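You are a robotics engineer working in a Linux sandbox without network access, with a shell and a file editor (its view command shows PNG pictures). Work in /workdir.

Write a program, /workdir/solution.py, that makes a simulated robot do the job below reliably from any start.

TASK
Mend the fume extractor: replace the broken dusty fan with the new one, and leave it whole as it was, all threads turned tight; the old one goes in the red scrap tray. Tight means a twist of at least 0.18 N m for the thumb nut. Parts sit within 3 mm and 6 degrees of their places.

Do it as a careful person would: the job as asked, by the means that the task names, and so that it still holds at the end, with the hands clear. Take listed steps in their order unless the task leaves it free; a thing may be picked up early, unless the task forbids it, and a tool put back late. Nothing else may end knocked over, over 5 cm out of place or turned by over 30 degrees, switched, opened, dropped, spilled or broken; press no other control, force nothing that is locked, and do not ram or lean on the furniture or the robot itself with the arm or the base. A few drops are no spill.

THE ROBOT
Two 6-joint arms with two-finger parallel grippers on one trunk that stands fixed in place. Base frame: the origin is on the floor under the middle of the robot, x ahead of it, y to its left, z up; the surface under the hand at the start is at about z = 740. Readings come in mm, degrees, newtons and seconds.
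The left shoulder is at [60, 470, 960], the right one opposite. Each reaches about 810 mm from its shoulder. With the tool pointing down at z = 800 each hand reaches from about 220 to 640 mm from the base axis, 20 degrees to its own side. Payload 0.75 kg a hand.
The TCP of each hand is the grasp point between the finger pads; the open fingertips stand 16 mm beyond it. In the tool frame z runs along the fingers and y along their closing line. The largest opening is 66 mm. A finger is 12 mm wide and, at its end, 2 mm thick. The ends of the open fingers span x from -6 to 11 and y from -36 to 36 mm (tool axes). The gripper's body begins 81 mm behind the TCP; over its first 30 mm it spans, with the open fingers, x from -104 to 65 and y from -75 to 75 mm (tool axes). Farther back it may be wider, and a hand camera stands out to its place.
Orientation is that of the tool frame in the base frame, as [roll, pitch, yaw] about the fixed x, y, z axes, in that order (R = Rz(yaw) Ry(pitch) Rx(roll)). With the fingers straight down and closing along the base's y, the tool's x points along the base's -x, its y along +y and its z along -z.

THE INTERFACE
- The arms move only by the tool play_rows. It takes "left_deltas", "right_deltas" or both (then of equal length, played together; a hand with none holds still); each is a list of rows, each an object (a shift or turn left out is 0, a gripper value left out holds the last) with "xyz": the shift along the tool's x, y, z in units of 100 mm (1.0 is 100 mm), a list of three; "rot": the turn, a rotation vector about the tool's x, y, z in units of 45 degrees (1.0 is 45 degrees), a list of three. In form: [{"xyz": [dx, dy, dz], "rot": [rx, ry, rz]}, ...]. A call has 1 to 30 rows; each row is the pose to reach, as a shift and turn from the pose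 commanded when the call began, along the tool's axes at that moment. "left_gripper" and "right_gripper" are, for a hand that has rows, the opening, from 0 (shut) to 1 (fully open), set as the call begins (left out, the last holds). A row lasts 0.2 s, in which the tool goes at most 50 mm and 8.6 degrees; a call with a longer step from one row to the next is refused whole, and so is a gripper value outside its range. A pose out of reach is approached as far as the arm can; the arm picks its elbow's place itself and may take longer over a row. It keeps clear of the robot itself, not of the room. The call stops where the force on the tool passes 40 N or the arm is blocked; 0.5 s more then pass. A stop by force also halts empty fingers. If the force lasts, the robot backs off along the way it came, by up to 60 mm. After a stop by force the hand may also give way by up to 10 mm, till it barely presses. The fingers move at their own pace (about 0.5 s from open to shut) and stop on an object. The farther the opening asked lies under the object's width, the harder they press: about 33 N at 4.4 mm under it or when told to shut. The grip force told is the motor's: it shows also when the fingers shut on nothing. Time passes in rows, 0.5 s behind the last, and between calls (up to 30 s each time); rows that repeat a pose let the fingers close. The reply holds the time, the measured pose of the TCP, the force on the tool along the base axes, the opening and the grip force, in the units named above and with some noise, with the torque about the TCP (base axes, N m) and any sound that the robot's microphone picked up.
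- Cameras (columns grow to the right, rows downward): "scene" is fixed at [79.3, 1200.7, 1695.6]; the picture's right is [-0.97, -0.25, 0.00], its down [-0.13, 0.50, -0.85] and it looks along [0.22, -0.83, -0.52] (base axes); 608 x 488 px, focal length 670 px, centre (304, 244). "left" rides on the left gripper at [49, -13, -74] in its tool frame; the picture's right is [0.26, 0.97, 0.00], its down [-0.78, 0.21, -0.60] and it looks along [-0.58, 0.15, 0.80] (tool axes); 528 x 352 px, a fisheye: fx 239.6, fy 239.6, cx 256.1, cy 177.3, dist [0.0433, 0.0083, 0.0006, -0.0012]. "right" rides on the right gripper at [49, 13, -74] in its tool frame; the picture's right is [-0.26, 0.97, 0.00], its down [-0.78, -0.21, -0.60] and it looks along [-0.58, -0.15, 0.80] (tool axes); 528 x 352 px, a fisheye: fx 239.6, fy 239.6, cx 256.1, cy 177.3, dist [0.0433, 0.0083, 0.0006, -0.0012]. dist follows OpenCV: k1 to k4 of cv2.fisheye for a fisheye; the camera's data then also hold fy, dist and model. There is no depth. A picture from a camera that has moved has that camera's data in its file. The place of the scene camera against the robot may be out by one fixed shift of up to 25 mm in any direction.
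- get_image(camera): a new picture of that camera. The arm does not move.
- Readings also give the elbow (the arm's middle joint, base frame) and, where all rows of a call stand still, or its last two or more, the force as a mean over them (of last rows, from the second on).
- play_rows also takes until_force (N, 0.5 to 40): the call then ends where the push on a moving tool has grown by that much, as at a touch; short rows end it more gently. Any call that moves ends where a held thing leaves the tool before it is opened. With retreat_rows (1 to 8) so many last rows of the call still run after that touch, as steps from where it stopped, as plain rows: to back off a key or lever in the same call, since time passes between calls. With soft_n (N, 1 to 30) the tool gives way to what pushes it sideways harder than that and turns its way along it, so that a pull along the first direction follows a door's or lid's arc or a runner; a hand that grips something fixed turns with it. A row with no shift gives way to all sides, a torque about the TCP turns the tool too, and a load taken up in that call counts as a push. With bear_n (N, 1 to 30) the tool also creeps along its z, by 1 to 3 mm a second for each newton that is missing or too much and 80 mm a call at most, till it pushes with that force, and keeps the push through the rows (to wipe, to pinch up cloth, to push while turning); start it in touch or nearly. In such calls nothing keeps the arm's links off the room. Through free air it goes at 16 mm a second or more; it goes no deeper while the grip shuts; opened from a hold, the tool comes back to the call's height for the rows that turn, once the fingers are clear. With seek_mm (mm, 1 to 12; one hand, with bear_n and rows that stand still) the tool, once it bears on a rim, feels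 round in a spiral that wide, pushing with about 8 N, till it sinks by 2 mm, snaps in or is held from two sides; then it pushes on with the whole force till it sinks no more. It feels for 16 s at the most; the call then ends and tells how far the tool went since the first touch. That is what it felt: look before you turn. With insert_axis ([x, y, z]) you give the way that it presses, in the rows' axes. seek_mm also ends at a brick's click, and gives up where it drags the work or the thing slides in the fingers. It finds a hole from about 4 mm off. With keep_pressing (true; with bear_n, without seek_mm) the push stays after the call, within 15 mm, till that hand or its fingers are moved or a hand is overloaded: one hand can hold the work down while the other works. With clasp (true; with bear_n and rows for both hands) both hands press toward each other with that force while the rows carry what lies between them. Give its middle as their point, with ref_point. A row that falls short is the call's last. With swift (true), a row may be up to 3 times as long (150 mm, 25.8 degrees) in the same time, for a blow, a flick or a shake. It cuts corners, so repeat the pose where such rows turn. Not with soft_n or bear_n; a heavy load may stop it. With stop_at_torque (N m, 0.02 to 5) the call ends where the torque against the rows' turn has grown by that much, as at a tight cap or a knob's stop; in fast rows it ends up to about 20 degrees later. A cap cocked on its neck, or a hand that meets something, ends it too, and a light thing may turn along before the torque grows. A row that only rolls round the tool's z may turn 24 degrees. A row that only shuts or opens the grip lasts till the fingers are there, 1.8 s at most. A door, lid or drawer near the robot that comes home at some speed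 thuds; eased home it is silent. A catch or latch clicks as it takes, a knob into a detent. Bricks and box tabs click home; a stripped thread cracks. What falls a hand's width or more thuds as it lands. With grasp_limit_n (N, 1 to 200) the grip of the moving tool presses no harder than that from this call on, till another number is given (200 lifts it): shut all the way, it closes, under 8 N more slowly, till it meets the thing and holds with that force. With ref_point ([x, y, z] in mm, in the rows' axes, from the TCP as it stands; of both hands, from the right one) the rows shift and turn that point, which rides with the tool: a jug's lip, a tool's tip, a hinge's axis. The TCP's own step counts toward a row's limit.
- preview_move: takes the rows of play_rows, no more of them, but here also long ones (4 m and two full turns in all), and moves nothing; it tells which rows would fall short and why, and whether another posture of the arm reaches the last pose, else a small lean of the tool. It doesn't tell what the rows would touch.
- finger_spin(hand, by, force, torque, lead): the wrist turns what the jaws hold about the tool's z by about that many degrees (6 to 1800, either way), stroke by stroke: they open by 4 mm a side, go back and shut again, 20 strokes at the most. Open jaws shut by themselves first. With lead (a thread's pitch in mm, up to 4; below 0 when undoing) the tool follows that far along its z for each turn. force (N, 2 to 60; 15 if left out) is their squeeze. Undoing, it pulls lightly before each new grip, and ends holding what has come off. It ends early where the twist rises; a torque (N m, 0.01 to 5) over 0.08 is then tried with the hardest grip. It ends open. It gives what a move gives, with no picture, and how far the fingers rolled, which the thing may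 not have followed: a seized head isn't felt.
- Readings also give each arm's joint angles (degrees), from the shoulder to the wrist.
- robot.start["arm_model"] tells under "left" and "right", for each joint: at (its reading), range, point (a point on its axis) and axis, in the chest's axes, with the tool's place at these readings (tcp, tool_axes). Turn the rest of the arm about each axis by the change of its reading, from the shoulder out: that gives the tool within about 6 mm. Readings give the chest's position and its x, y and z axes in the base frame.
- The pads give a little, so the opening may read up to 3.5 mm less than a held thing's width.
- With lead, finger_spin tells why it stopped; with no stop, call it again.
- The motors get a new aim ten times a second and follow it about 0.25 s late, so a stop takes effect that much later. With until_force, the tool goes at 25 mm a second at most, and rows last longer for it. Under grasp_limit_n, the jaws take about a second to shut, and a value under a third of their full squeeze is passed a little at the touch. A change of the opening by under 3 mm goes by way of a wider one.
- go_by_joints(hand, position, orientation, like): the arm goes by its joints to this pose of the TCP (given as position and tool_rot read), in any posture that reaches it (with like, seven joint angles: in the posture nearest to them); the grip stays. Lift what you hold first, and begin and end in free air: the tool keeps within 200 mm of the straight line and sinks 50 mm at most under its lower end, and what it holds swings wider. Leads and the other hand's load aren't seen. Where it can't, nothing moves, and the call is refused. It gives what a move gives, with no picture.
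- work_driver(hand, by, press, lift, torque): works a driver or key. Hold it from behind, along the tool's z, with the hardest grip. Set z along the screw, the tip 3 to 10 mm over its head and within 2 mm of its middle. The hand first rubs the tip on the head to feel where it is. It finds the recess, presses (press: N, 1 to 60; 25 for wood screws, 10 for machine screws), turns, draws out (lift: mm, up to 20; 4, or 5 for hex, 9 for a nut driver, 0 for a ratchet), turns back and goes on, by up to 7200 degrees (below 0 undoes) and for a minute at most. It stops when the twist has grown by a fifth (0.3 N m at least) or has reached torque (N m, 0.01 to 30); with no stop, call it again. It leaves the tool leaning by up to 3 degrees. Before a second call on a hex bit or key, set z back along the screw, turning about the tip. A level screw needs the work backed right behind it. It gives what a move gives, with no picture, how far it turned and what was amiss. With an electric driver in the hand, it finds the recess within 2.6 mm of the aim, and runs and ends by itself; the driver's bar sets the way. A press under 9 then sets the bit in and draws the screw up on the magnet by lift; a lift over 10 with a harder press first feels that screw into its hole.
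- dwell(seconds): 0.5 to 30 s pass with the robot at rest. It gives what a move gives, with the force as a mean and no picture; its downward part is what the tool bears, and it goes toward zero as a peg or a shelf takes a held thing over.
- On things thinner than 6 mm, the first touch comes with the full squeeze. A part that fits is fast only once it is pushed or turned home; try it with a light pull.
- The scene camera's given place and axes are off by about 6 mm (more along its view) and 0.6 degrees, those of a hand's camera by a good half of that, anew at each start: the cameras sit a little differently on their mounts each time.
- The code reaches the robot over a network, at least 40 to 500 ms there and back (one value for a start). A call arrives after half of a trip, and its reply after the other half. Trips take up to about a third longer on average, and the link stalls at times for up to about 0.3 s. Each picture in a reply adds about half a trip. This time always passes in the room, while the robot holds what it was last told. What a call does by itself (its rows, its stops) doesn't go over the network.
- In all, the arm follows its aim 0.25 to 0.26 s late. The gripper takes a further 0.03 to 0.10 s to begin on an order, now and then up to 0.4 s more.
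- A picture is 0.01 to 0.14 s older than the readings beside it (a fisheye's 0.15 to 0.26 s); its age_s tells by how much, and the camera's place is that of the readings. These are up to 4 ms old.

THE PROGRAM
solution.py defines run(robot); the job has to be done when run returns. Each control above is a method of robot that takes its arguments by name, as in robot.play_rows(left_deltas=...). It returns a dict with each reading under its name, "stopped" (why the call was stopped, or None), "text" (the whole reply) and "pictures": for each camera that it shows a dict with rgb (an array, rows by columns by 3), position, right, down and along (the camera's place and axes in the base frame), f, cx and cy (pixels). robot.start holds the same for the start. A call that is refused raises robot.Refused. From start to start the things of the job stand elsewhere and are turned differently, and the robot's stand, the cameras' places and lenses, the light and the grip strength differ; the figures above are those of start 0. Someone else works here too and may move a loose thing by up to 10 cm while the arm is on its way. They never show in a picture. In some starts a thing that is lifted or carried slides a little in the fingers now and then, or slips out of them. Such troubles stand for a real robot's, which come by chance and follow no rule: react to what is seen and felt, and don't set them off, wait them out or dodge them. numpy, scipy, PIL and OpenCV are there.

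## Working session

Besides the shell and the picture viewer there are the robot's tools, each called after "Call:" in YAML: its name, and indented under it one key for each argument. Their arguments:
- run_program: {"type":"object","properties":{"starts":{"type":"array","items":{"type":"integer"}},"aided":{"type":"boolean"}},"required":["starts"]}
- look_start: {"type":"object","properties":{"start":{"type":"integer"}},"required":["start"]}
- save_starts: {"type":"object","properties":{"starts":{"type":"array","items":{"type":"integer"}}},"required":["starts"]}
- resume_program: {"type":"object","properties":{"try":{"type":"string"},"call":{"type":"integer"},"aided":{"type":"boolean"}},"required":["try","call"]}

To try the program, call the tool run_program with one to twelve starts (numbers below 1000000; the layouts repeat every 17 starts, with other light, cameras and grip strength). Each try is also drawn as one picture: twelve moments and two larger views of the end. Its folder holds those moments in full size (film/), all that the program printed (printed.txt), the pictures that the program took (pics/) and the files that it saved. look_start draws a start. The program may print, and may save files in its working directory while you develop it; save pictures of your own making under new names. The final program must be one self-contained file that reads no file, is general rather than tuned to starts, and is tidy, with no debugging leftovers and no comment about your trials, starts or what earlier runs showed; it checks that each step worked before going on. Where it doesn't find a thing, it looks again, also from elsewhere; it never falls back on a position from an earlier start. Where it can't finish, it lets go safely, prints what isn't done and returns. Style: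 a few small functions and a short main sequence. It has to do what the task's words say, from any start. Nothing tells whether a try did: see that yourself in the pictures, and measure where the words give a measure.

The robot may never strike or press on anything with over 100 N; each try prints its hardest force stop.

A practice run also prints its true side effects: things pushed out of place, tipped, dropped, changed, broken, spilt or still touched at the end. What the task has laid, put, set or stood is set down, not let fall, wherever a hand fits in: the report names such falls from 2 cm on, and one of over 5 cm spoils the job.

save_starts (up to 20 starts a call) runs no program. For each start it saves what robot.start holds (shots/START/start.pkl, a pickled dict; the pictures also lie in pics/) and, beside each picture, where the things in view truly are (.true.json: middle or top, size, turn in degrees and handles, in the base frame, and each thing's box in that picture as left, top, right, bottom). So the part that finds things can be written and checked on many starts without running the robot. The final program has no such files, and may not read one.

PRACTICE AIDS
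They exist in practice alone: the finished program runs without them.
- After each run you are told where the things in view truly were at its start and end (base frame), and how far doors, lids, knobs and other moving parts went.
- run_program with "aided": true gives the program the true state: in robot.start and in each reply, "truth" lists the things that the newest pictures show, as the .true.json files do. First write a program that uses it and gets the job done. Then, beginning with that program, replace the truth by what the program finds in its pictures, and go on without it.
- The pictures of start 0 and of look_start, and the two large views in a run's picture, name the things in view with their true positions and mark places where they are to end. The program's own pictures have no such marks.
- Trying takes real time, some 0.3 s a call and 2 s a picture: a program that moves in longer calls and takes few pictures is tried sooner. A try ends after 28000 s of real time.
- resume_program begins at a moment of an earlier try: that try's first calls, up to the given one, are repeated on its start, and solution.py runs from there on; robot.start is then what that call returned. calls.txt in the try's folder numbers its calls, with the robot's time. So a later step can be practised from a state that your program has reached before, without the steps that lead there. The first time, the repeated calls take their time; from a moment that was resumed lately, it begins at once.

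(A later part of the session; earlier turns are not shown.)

```bash
cd /workdir; cat src/a_geo.py src/b_parts.py src/c_vision.py
```

```text
"""Replaces the fan of a fume extractor, guided by the hand cameras."""
from contextlib import suppress
from dataclasses import dataclass, replace
from itertools import product

import cv2
import numpy as np
from numpy.linalg import inv, norm
from scipy.ndimage import map_coordinates
from scipy.optimize import least_squares
from scipy.spatial.transform import Rotation

TABLE = 740.0
DOWN = np.diag([-1.0, 1, -1, 1])


class Trouble(Exception):
    """A step did not work."""


# Poses are 4 x 4 matrices, in mm; angles are in degrees.

def frame(R, p):
    T = np.eye(4)
    T[:3, :3], T[:3, 3] = R, p
    return T


def turn(radians):
    return cv2.Rodrigues(np.asarray(radians, float))[0]


def rotvec(R):
    return Rotation.from_matrix(R).as_rotvec()


def flat(x=0.0, y=0.0, z=0.0, yaw=0.0):
    return frame(turn([0, 0, np.radians(yaw)]), [x, y, z])


def pitch(angle):
    return frame(turn([0, np.radians(angle), 0]), 0)


def carry(T, points):
    return np.asarray(points, float) @ T[:3, :3].T + T[:3, 3]


def up(T, height):
    return flat(z=height) @ T


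def yaw_of(T):
    return np.degrees(np.arctan2(T[1, 0] - T[0, 1], T[0, 0] + T[1, 1]))


def tilt_of(T):
    return np.degrees(np.arccos(min(1, abs(T[2, 2]))))


def angle_of(T):
    return np.degrees(norm(rotvec(T[:3, :3])))


def level(T):
    return flat(*T[:3, 3], yaw_of(T))


def wrap(angle, period=360):
    return (angle + period / 2) % period - period / 2


def apart(A, B):
    return norm(A[:2, 3] - B[:2, 3])


# An edge model has one row a point: place, outward normal, tangent, sign of the step in tone going
# outward (0: either), and whether it shows only toward the camera (1), only away (-1) or always (0).

def line(a, b, out, sign, n, side=0):
    a, b = np.array(a, float), np.array(b, float)
    rest = np.r_[out, (b - a) / norm(b - a), sign, side]
    return np.c_[a + np.outer((np.arange(n) + .5) / n, b - a), np.tile(rest, (n, 1))]


def box(w, h, sign, x=0, y=0, z=0, side=0, step=4):
    rows = []
    for s in (1, -1):
        u, v = x + s * w / 2, y + s * h / 2
        rows.append(line((x - w / 2, v, z), (x + w / 2, v, z), (0, s, 0), sign, max(1, w // step), side))
        rows.append(line((u, y - h / 2, z), (u, y + h / 2, z), (s, 0, 0), sign, max(1, h // step), side))
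    return np.vstack(rows)


def ring(r, sign, n, x=0, y=0, z=0, side=0):
    a = np.arange(n) * 2 * np.pi / n
    c, s, o = np.cos(a), np.sin(a), np.zeros(n)
    return np.c_[x + r * c, y + r * s, z + o, c, s, o, -s, c, o, o + sign, o + side]


@dataclass(eq=False)
class Shape:
    """A kind of part. Its frame lies in the middle of its broad upper face."""
    edges: np.ndarray
    size: tuple = (0, 0)            # of that face
    depth: float = 0.0              # from that face down to the underside
    period: int = 0                 # the turn after which it looks the same (0: round)
    handle: float = 0.0             # width of what the fingers take it by
    hold: float = 0.0               # height of the TCP over the face when it is held
    entry: float = 0.0              # height over its seat at which it enters the extractor
    grip_step: int = 15             # the turn between two ways to take it
    seat_step: int = 360            # the turn between two ways to put it in
    tone: tuple = (.33, .33, .33)   # weights of red, green and blue that bring its edges out
    colour: tuple = (1, 1, 1)       # weights whose sum is above 0 near its middle
    shiny: bool = False             # whether only the ratio of its colours can be trusted
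    spread: tuple = (15, 15, 10, 5, 5, 5)   # how far a first guess at its pose may be corrected

    @property
    def radius(self):
        return norm(self.size) / 2 if self.period else self.size[0] / 2

    def grey(self, rgb):
        return (70 * np.log(rgb + 8) if self.shiny else rgb) @ np.float32(self.tone)


SLOTS = [box(4, 32, 1, x, y) for x in range(-45, 46, 9) for y in (-32, 32)]
CORNER_HOLES = [ring(2.2, 1, 6, x, y) for x in (-35, 35) for y in (-35, 35)]
GRILLE = Shape(np.vstack([box(142, 122, 0), *SLOTS]), (142, 122), 4, 180, handle=23, hold=20, entry=21)
FILTER = Shape(np.vstack([box(104, 104, -1, side=-1), box(91, 37, 1, y=27), box(91, 37, 1, y=-27)]),
               (104, 104), 10.5, 180, handle=12, hold=18, entry=24.5, grip_step=180)
FAN = Shape(np.vstack([box(80, 80, 0, step=3), ring(37.5, 1, 48), *CORNER_HOLES, ring(16.5, -1, 32, z=12),
                       ring(13, 1, 32, z=12)]), (80, 80), 25, 90, handle=33, hold=18, entry=28, seat_step=90)
NEW_FAN = replace(FAN, colour=(-.68, 1, -.68))
NUT = Shape(np.vstack([ring(12.45, -1, 48, side=-1), ring(12.45, -1, 48, z=-9.3, side=1)]),
            (26, 26), 15, 0, handle=24.5, hold=6, entry=10.5, seat_step=30, tone=(0, 1, -1), colour=(.5, .5, -1.7),
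            shiny=True, spread=(15, 15, 1, 1, 1, 5))
TRAY = Shape(np.vstack([box(150, 130, -1, side=-1), box(150, 130, -1, z=-30, side=1)]),
             (150, 130), 30, 180, tone=(1, -1, 0), colour=(1, -1.6, 0), spread=(15, 15, .02, .02, .02, 5))
# The extractor's frame is that of the grille in its place, also while it is open.
SHUT_HOUSING = replace(GRILLE, depth=81.5)
OPEN_HOUSING = replace(SHUT_HOUSING, tone=(-1, 0, 1), colour=(-1.35, 0, 1),
                       edges=np.vstack([box(142, 122, -1, z=-4.8), box(106, 106, 1, z=-4.8)]))
FILTER_SEAT, FAN_SEAT, STUDS = flat(z=-18.8), flat(z=-43), [flat(x, 0, 15.2) for x in (62, -62)]
STUD_HEIGHT, THREAD_TURNS, THREAD_PITCH = 17, 6, 1.0


def fingers(opening):
    rows = []
    for s in (1, -1):
        def at(x, y, z):
            return x, s * (opening / 2 + y), z
        rows += [line(at(-3.5, .58, 10), at(-20.1, 5.22, -35), (0, -s, 0), 1, 20),
                 line(at(-2.4, .1, 15.9), at(3.6, -.1, 16.1), (0, -s, 0), 1, 6),
                 line(at(9, 3.61, 13), at(13.25, 12.63, -8), (1, 0, 0), 1, 16)]
    return Shape(np.vstack(rows))


FINGER_HULLS = ([(-3.5, 0, 16), (4, 0, 16), (9, 3, 16), (15, 17, -18), (-20, 5, -35), (-36, 8, -76), (0, 25, -76)],
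                [(15, 14, -16), (16, 31, -20), (20, 42, -38), (0, 80, -76), (-36, 20, -76)])
# Points on the underside of the gripper's body, of its camera and of the fingers' backs, in the tool's frame.
HAND = np.array([(x, y, -81) for x in np.linspace(-104, 65, 5) for y in np.linspace(-75, 75, 5)]
                + [(x, y, -58) for x in (45, 85) for y in (-30, 30)]
                + [(x, y * (26 + .45 * h), 16 - h) for x in (-10, 10) for y in (-1, 1) for h in (0, 30, 60)])


class View:
    """A picture of a hand camera, with the camera's pose and what hides the room in it."""

    def __init__(self, picture, pose):
        self.picture, self.pose = picture, pose
        self.rgb = cv2.GaussianBlur(picture["rgb"].astype(np.float32), (0, 0), .7)
        v, u = np.indices(self.rgb.shape[:2])
        self.clear = (np.hypot(u - picture["cx"], v - picture["cy"]) < 1.1 * picture["f"]).astype(np.uint8)
        self.clear[:3] = self.clear[-3:] = self.clear[:, :3] = self.clear[:, -3:] = 0

    def pixels(self, points):
        p, (x, y, z) = self.picture, np.moveaxis(carry(inv(self.pose), points), -1, 0)
        r = np.hypot(x, y) + 1e-9
        t = np.arctan2(r, z)
        s = t * np.polyval([*p["dist"][::-1], 1], np.minimum(t * t, 2)) / r
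        return np.stack([p["cx"] + p["f"] * s * x, p["cy"] + p["fy"] * s * y], -1)

    def hide(self, corners):
        """Leaves out the part of the picture that the convex body with these corners covers."""
        corners, t = np.array(corners), np.linspace(0, 1, 6)[:, None, None, None]
        uv = self.pixels((t * corners + (1 - t) * corners[:, None]).reshape(-1, 3))
        hull = cv2.convexHull(np.round(uv).astype(np.int32))
        cv2.fillConvexPoly(self.clear, hull, 0)
        cv2.polylines(self.clear, [hull], True, 0, 5)

    def hide_fingers(self, tool, opening):
        """Leaves out the fingers, and uses their grey to take the light's colour out of the picture."""
        before = self.clear.copy()
        for hull in FINGER_HULLS:
            for side in (1, -1):
                self.hide(carry(tool, (hull + np.array([0, opening / 2, 0])) * [1, side, 1]))
        tint = np.median(self.rgb[before > self.clear], axis=0)
        self.rgb *= tint[1] / tint

    def from_above(self, xy, z):
        """The colours at these places of a level plane, and where they are in view."""
        uv = self.pixels(np.dstack([xy, np.full(xy.shape[:2], z)])).astype(np.float32)
        return cv2.remap(self.rgb, uv, None, cv2.INTER_LINEAR), cv2.remap(self.clear, uv, None, cv2.INTER_NEAREST) > 0

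    def edges(self, image, T, model, reach):
        """The strongest edge across each point of the model: pixel, normal, whether found, whether in view."""
        points, out = carry(T, model[:, :3]), model[:, 3:6] @ T[:3, :3].T
        uv = self.pixels(points)
        normal = (self.pixels(points + .1 * model[:, 6:9] @ T[:3, :3].T) - uv) @ [[0, -1], [1, 0]]
        normal *= (np.sign(((self.pixels(points + .1 * out) - uv) * normal).sum(1)) / norm(normal, axis=1))[:, None]
        steps = np.arange(-reach - 1, reach + 1.01, .5)
        along = uv[:, None] + steps[:, None] * normal[:, None]
        profile = map_coordinates(image, [along[..., 1], along[..., 0]], order=1, mode="nearest")
        slope = profile[:, 2:] - profile[:, :-2]
        slope = np.where(model[:, 9:10] == 0, abs(slope), slope * model[:, 9:10])
        k = np.argmax(slope[:, 1:-1] * np.exp(-.35 * (steps[2:-2] / reach) ** 2), 1) + 1
        a, b, c = (slope[np.arange(len(k)), k + i] for i in (-1, 0, 1))
        offset = steps[k + 1] + .5 * np.clip(.5 * (a - c) / np.minimum(a - 2 * b + c, -1e-6), -1, 1)
        shown = map_coordinates(self.clear, uv.T[::-1], order=0) > 0
        shown &= ((self.pose[:3, 3] - points) * out).sum(1) * model[:, 10] >= 0
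        return uv + offset[:, None] * normal, normal, shown & (b > 2.5) & (b >= a) & (b >= c), shown

    def fit(self, shape, guess, spread, reaches=(6, 4, 3, 2)):
        """The pose near the guess (spread: in mm and degrees) that lays the shape on the picture's edges,
        and the share of its points that then lie on one."""
        model, image, v = shape.edges, shape.grey(self.rgb), np.zeros(7)
        prior = np.r_[.5 / np.array(spread[:3]), .5 / np.radians(spread[3:]), 1] ** 2

        def pose(v):
            return guess @ frame(turn(v[3:6]), v[:3])

        def misses(v):
            gap = self.pixels(carry(pose(v), model[found, :3])) - uv[found]
            return (gap * normal[found]).sum(1) + v[6] * model[found, 9] * (not shape.shiny)

        for reach in reaches:
            uv, normal, found, shown = self.edges(image, pose(v), model, reach)
            if found.sum() < 12:
                return guess, 0.0
            for _ in range(3):
                r = misses(v)
                J = np.array([(misses(v + d) - r) / 1e-4 for d in 1e-4 * np.eye(7)]).T
                w = 1 / (1 + (r / (.2 * reach)) ** 2)
                v = v - np.linalg.solve(J.T @ (J * w[:, None]) + np.diag(prior), J.T @ (w * r) + prior * v)
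        return pose(v), (abs(misses(v)) < (1 if shape.shiny else .7)).sum() / max(shown.sum(), .35 * (1 - abs(model[:, 10]) / 2).sum())

    def candidates(self, shape, near, radius, swing, count):
        """Level poses, within radius and swing of near, at which the picture looks most like the shape."""
        model = shape.edges[shape.edges[:, 2] == shape.edges[0, 2]]
        cell = max(1.0, norm(self.pose[:3, 3] - near[:3, 3]) / 240)
        half, span = int(shape.radius / cell) + 2, int(radius / cell)
        grid = np.moveaxis(np.mgrid[-span - half:span + half + 1, -span - half:span + half + 1], 0, -1) * cell
        rgb, clear = self.from_above(grid + near[:2, 3], near[2, 3] + model[0, 2])
        gx, gy = np.gradient(shape.grey(rgb))
        strength = np.hypot(gx, gy) + 3
        gx, gy = gx / strength * clear, gy / strength * clear
        field = cv2.GaussianBlur(np.dstack([gx, gy, gx * gx - gy * gy, 2 * gx * gy]).astype(np.float32), (0, 0), .8)
        best, yaws, swing = -1.0, 0.0, min(swing, shape.period / 2)
        for yaw in yaw_of(near) + np.arange(-swing, swing + 1, 3):
            at = np.round(carry(flat(yaw=yaw), model[:, :3])[:, :2] / cell).astype(int) + half
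            (nx, ny, _), sign = carry(flat(yaw=yaw), model[:, 3:6]).T, model[:, 9]
            kernel = np.zeros((2 * half + 1, 2 * half + 1, 4), np.float32)
            np.add.at(kernel, tuple(at.T), np.c_[sign * nx, sign * ny, np.c_[nx * nx - ny * ny, 2 * nx * ny] * (sign == 0)[:, None]])
            score = cv2.matchTemplate(field, kernel, cv2.TM_CCORR)
            best, yaws = np.maximum(best, score), np.where(score > best, yaw, yaws)
        coloured = np.uint8((rgb @ np.float32(shape.colour) > 5) & clear)
        best *= cv2.dilate(coloured, np.ones((half + 2, half + 2)))[half:-half, half:-half]
        poses = []
        while len(poses) < count and best.max() > 0:
            i, j = np.unravel_index(best.argmax(), best.shape)
            poses.append(flat(*near[:3, 3] + np.array([i - span, j - span, 0]) * cell, yaws[i, j]))
            cv2.circle(best, (int(j), int(i)), int(5 / cell) + 1, -1, -1)
        return poses

    def matches(self, shape, near, radius, swing, spread):
        """Poses of the shape around near, each with its quality."""
        return [self.fit(shape, T, spread, (4, 3, 2, 2)) for T in self.candidates(shape, near, radius, swing, 6)]

    def clutter(self, grid, z):
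        """Which places of the table are well in view, and which of those are not bare."""
        rgb, clear = self.from_above(grid, z)
        clear &= norm(grid - self.pose[:2, 3] - [80, 0], axis=2) < 290
        shade = np.log(rgb + 10)
        contrast = cv2.morphologyEx(shade, cv2.MORPH_GRADIENT, np.ones((3, 3)))
        even = clear & (contrast[..., 1] < .18) & (contrast.max(2) < .5)
        bare = even & (abs(shade[..., 1] - np.median(shade[even, 1])) < .55)
        rough = cv2.morphologyEx(np.uint8(clear & ~bare), cv2.MORPH_OPEN, np.ones((2, 2)))
        _, patches, stats, _ = cv2.connectedComponentsWithStats(rough)
        return clear, (rough > 0) & (stats[patches, cv2.CC_STAT_AREA] > 12)


GRID = np.moveaxis(np.mgrid[140:700:4, -900:300:4], 0, -1).astype(float)


def distances(T):
    return norm(GRID - T[:2, 3], axis=2)


def room_map(views, z):
    """For each place of GRID: how far around it the table is seen to be bare."""
    seen, cluttered = np.any([view.clutter(GRID, z) for view in views], axis=0)
    room = 4 * cv2.distanceTransform(np.pad(np.uint8(seen & ~cluttered), 1), cv2.DIST_L2, 5)[1:-1, 1:-1]
    _, patches = cv2.connectedComponents(np.uint8(room > 16))
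    below = np.array([distances(view.pose) < 90 for view in views]).any(0)
    return room * np.isin(patches, patches[below & (patches > 0)])
```

```bash
cd /workdir; cat src/d_arm.py; cat src/z_dev.py
```

```text
class Arm:
    """One arm with its gripper and camera. Its poses are true ones: the readings plus the joints' offsets."""
    JOINTS = [0, 1, 3, 4, 5, 6]
    # How far each joint's command must lie from its goal, when it comes from above and from below.
    PLAY = [[-.15, -2.3, -.7, -.1, -.25, -.15], [.15, -.2, .1, .1, .25, .15]]

    def __init__(self, robot, hand):
        self.robot, self.hand = robot, hand
        model, chest = robot.start["arm_model"][hand], np.array(robot.start["chest position"])
        zero, points, axes = (np.array(model[k])[self.JOINTS] for k in ("at", "point", "axis"))
        # The left arm's joints are counted in the same sense as those of the right one.
        self.signs = np.array([-1, 1, 1, -1, 1, -1]) if hand == "left" else np.ones(6)
        self.zero, self.points, self.axes = zero * self.signs, points + chest, axes * (self.signs / norm(axes, axis=1))[:, None]
        self.tool = frame(Rotation.from_matrix(np.transpose(model["tool_axes"])).as_matrix(), model["tcp"] + chest)
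        self.shoulder = flat(*self.points[1])
        self.offsets, self.play, self.load = np.zeros(6), np.array(self.PLAY), None
        self.read(robot.start)
        self.command = self.q + self.play.mean(0)
        self.camera = self.find_camera(robot.start["pictures"][hand])

    def read(self, reply):
        R = Rotation.from_euler("xyz", reply[self.hand + "_tool_rot"], degrees=True).as_matrix()
        angles = np.array(reply[self.hand + "_joint angles"])[self.JOINTS] * self.signs
        self.q = self.solve(frame(R, reply[self.hand + "_position"]), angles)
        self.opening, self.stopped = reply[self.hand + "_gripper_width"], reply.get("stopped")
        self.twist = -R[:, 2] @ reply[self.hand + "_wrist_torque"]
        self.reply = reply  # DEV

    def find_camera(self, picture):
        """The camera's true pose on the tool, from the outline of the fingers."""
        axes = Rotation.from_matrix(np.transpose([picture[k] for k in ("right", "down", "along")])).as_matrix()
        view = View(picture, inv(self.pose) @ frame(axes, picture["position"]))
        shift, _ = max((view.fit(fingers(self.opening), flat(x, y, z), (4, 4, 4, .1, .1, .1), (6, 4, 2, 2))
                        for x in (-5, 0, 5) for y in (-4, 0, 4) for z in (-4, 0, 4)), key=lambda match: match[1])
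        note("mount", self.hand, shift[:3, 3], _)  # DEV
        return inv(shift) @ view.pose

    def chain(self, q):
        """The tool's pose at these joint angles, and its change with each of them."""
        T, axes, points = np.eye(4), [], []
        for point, axis, angle in zip(self.points, self.axes, np.radians(q - self.zero)):
            axes.append(T[:3, :3] @ axis)
            points.append(carry(T, point))
            R = turn(axis * angle)
            T = T @ frame(R, point - R @ point)
        T = T @ self.tool
        return T, np.radians(np.c_[np.cross(axes, T[:3, 3] - np.array(points)), axes].T)

    def solve(self, T, q):
        for _ in range(40):
            F, J = self.chain(q)
            step = np.linalg.solve(J, np.r_[T[:3, 3] - F[:3, 3], rotvec(T[:3, :3] @ F[:3, :3].T)])
            q = q + step * min(1, 15 / (abs(step).max() + 1e-9))
            if abs(step).max() < 1e-3:
                break
        return q

    @property
    def pose(self):
        return self.chain(self.q + self.offsets)[0]

    def bearing(self, T):
        x, y = T[:2, 3] - self.shoulder[:2, 3]
        return np.degrees(np.arctan2(y, x))

    def roll_for(self, T):
        return wrap(self.bearing(T @ flat(z=-200)) - yaw_of(T @ DOWN))

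    def joints(self, T, near=None):
        if near is None:
            near = np.array([self.bearing(T @ flat(z=-200)), 25, 80, 0, 70, self.roll_for(T)])
        return self.solve(T, near + self.offsets) - self.offsets

    def reaches(self, T, stretch=597):
        wrist = T @ flat(z=-200)
        return (norm(wrist[:3, 3] - self.shoulder[:3, 3]) < stretch and apart(wrist, self.shoulder) > 130
                and abs(self.roll_for(T)) < 162)

    def jump(self, T):
        """Goes through free air by the joints."""
        command = self.joints(T) + self.play.mean(0)
        F = self.chain(command)[0]
        self.read(self.robot.go_by_joints(
            hand=self.hand, position=F[:3, 3].tolist(), like=np.insert(command * self.signs, 2, 0).tolist(),
            orientation=Rotation.from_matrix(F[:3, :3]).as_euler("xyz", degrees=True).tolist()))
        self.command = command

    def reset(self):
        """Forgets what was learnt of the joints' play, which a blocked move spoils."""
        self.play = np.array(self.PLAY)
        self.jump(self.pose)

    def play_rows(self, rows, command, opening=None, **options):
        """Plays rows that end at this joint command. Raises Trouble if the load is lost."""
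        if opening is not None:
            options[self.hand + "_gripper"] = min(1, opening / 66)
        self.read(self.robot.play_rows(**{self.hand + "_deltas": rows}, **options))
        self.command = command
        if reason := self.stopped:
            self.jump(self.pose)    # A stop shifts the robot's own command; this makes it known again.
            self.stopped = reason
        if self.load and self.opening < self.load.shape.handle - 6:
            thing, self.load = self.load, None
            thing.pose = self.pose @ inv(thing.grasp)
            raise Trouble(f"the {thing.name} slipped out of the fingers")

    def rows(self, commands, **options):
        """Plays a list of joint commands, till its end or a stop."""
        path = []
        for a, b in zip([self.command, *commands], commands):
            S = inv(self.chain(a)[0]) @ self.chain(b)[0]
            path += list(np.linspace(a, b, int(max(norm(S[:3, 3]) / 45, angle_of(S) / 8)) + 2)[1:])
        for i in range(0, len(path), 26):
            back, part = inv(self.chain(self.command)[0]), path[i:i + 26]
            steps = [back @ self.chain(q)[0] for q in part]
            self.play_rows([{"xyz": (S[:3, 3] / 100).tolist(), "rot": (rotvec(S[:3, :3]) * 4 / np.pi).tolist()}
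                            for S in steps], part[-1], **options)
            if self.stopped:
                break

    def follow(self, poses, learn=False, **options):
        """Goes through the poses, with each joint's play taken up on the side that it moves to."""
        start, lead, commands, way, travel = self.q, self.command - self.q, [], np.zeros(6), np.zeros(6)
        q = start
        for T, near in poses:
            change = self.joints(T, q if near is None else near) - q
            sign = np.sign(change) * (abs(change) > .02)
            travel = np.where(sign * way < 0, 0, travel) + abs(change)
            way, q = np.where(sign != 0, sign, way), q + change
            lead = np.where(sign > 0, self.play[1], np.where(sign < 0, self.play[0], lead))
            commands.append(q + lead)
        self.rows(commands + commands[-1:], **options)
        if learn and not self.stopped:
            side, j = (way > 0).astype(int), np.arange(6)
            error = self.command - self.q - self.play[side, j]
            telling = (way != 0) & ((abs(self.q - start) > .15) | (travel > 1) | (error * way > 0))
            LAGS.append((self.hand, self.q, way, abs(self.q - start), self.command - self.q, self.load and self.load.name))  # DEV
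            self.play[side, j] += .6 * np.clip(error, -1, 1) * telling

    def move(self, T, step=25, learn=True, **options):
        """Goes along a straight line."""
        A, q0, q1 = self.pose, self.q, self.joints(T)
        swing = abs(q1[5] - q0[5] - q1[0] + q0[0]) + np.degrees(np.arccos(min(1, A[:3, 2] @ T[:3, 2])))
        count = int(max(norm(T[:3, 3] - A[:3, 3]) / step, swing / 6)) + 1
        poses = []
        for t in np.arange(1, count + 1) / count:
            q = q0 + t * (q1 - q0)
            poses.append((frame(self.chain(q + self.offsets)[0][:3, :3], A[:3, 3] + t * (T[:3, 3] - A[:3, 3])), q))
        self.follow(poses, learn, **options)

    def miss(self, T):
        """How far the tool is off the pose, in mm or degrees, with height counting half."""
        return max(apart(self.pose, T), abs(self.pose - T)[2, 3] / 2, angle_of(self.pose @ inv(T)))

    def go(self, T, within=1.0, step=25):
        """Moves, and corrects till the tool rests at the pose."""
        for _ in range(6):
            if self.miss(T) < within:
                break
            self.move(T, step)
            if self.stopped:
                raise Trouble(f"the {self.hand} hand was stopped: {self.stopped}")
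        if _ > 3: note("  go", _, within, self.pose[:3, 3] - T[:3, 3], self.miss(T))  # DEV

    def spin(self, angle, rate=23, **options):
        """Rolls the wrist: clockwise, as seen from above."""
        count = int(abs(angle) / rate) + 1
        rows = [{"rot": [0, 0, angle * (i + 1) / count / 45]} for i in range(count)]
        self.play_rows(rows, self.command + [0, 0, 0, 0, 0, angle], **options)

    def grip(self, opening):
        self.load = None
        self.rows([self.command] * 4, opening=opening)

    def sink(self):
        """Lets the arm's weight down, so that it follows what it holds rather than lifts it."""
        self.rows([np.r_[self.command[0], self.q[1:3] + self.play[1, 1:3], self.command[3:]]])

    def look(self):
        self.read(self.robot.dwell(seconds=.5))
        view = View(self.robot.get_image(camera=self.hand)["pictures"][self.hand], self.pose @ self.camera)
        view.hide_fingers(self.pose, self.opening)
        keep(self, view)  # DEV
        return view


import pickle, os, json, traceback, time
np.set_printoptions(precision=2,suppress=True,linewidth=200)
LAGS=[];TXT=[];PICS=[];CALLS=[];COUNT=[0]
def ps(T): return f'{T[:3,3]} yaw {yaw_of(T):.1f} tilt {tilt_of(T):.1f}'
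def note(*a): TXT.append(f'[{COUNT[0]}] '+' '.join(ps(x) if isinstance(x,np.ndarray) and x.shape==(4,4) else f'{x:.2f}' if isinstance(x,float) else str(x) for x in a))
def keep(arm,view): PICS.append(dict(call=COUNT[0],pic=dict(view.picture,T=view.pose),pose=arm.pose,q=arm.q,width=arm.opening,hand=arm.hand))
def tell(arm,tag):
    r,h=arm.reply,arm.hand
    note(tag,'t',r['time_s'],arm.pose[:3,3],'F',r.get(h+'_mean force',r[h+'_force']),'M',r[h+'_wrist_torque'],'w',arm.opening,'lag',arm.command-arm.q)
def truths(*names):
    for t in CALLS[-1][1].get('truth',[]):
        if any(n in t['name'] for n in names): note('   T',t['name'],t.get('centre'),t['yaw'],t.get('tilt'),t.get('foot_top_z'))
class Tap:
    def __init__(s,robot):
        s.robot,s.Refused,s.start,s.replay=robot,robot.Refused,robot.start,[]
        if RESUME:
            if RESUME[0]: s.start,calls=pickle.load(open(f'/workdir/runs/{RESUME[0]}/calls.pkl','rb'));s.replay=calls[:RESUME[1]]
            else: COUNT[0]=RESUME[1]
    def __getattr__(s,name):
        def call(**kw):
            if s.replay:
                n,r=s.replay.pop(0);assert n==name,(n,name,COUNT)
            else: r=getattr(s.robot,name)(**kw)
            CALLS.append((name,r));COUNT[0]+=1
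            extra=[l for l in r['text'].split('\n') if l and not l.startswith(('left_','right_','chest','time_s','taken','right joints','left joints'))]
            if extra: note('  >>',name,extra)
            return r
        return call
_run=globals().get('run')
def run(robot):
    tap=Tap(robot)
    try: (globals().get('trial') or _run)(tap)
    finally:
        note('cpu',time.process_time())
        open('log.txt','w').write('\n'.join(TXT)+'\n');pickle.dump((tap.start,CALLS),open('calls.pkl','wb'));pickle.dump(PICS,open('log.pkl','wb'));pickle.dump(LAGS,open('lags.pkl','wb'))
```

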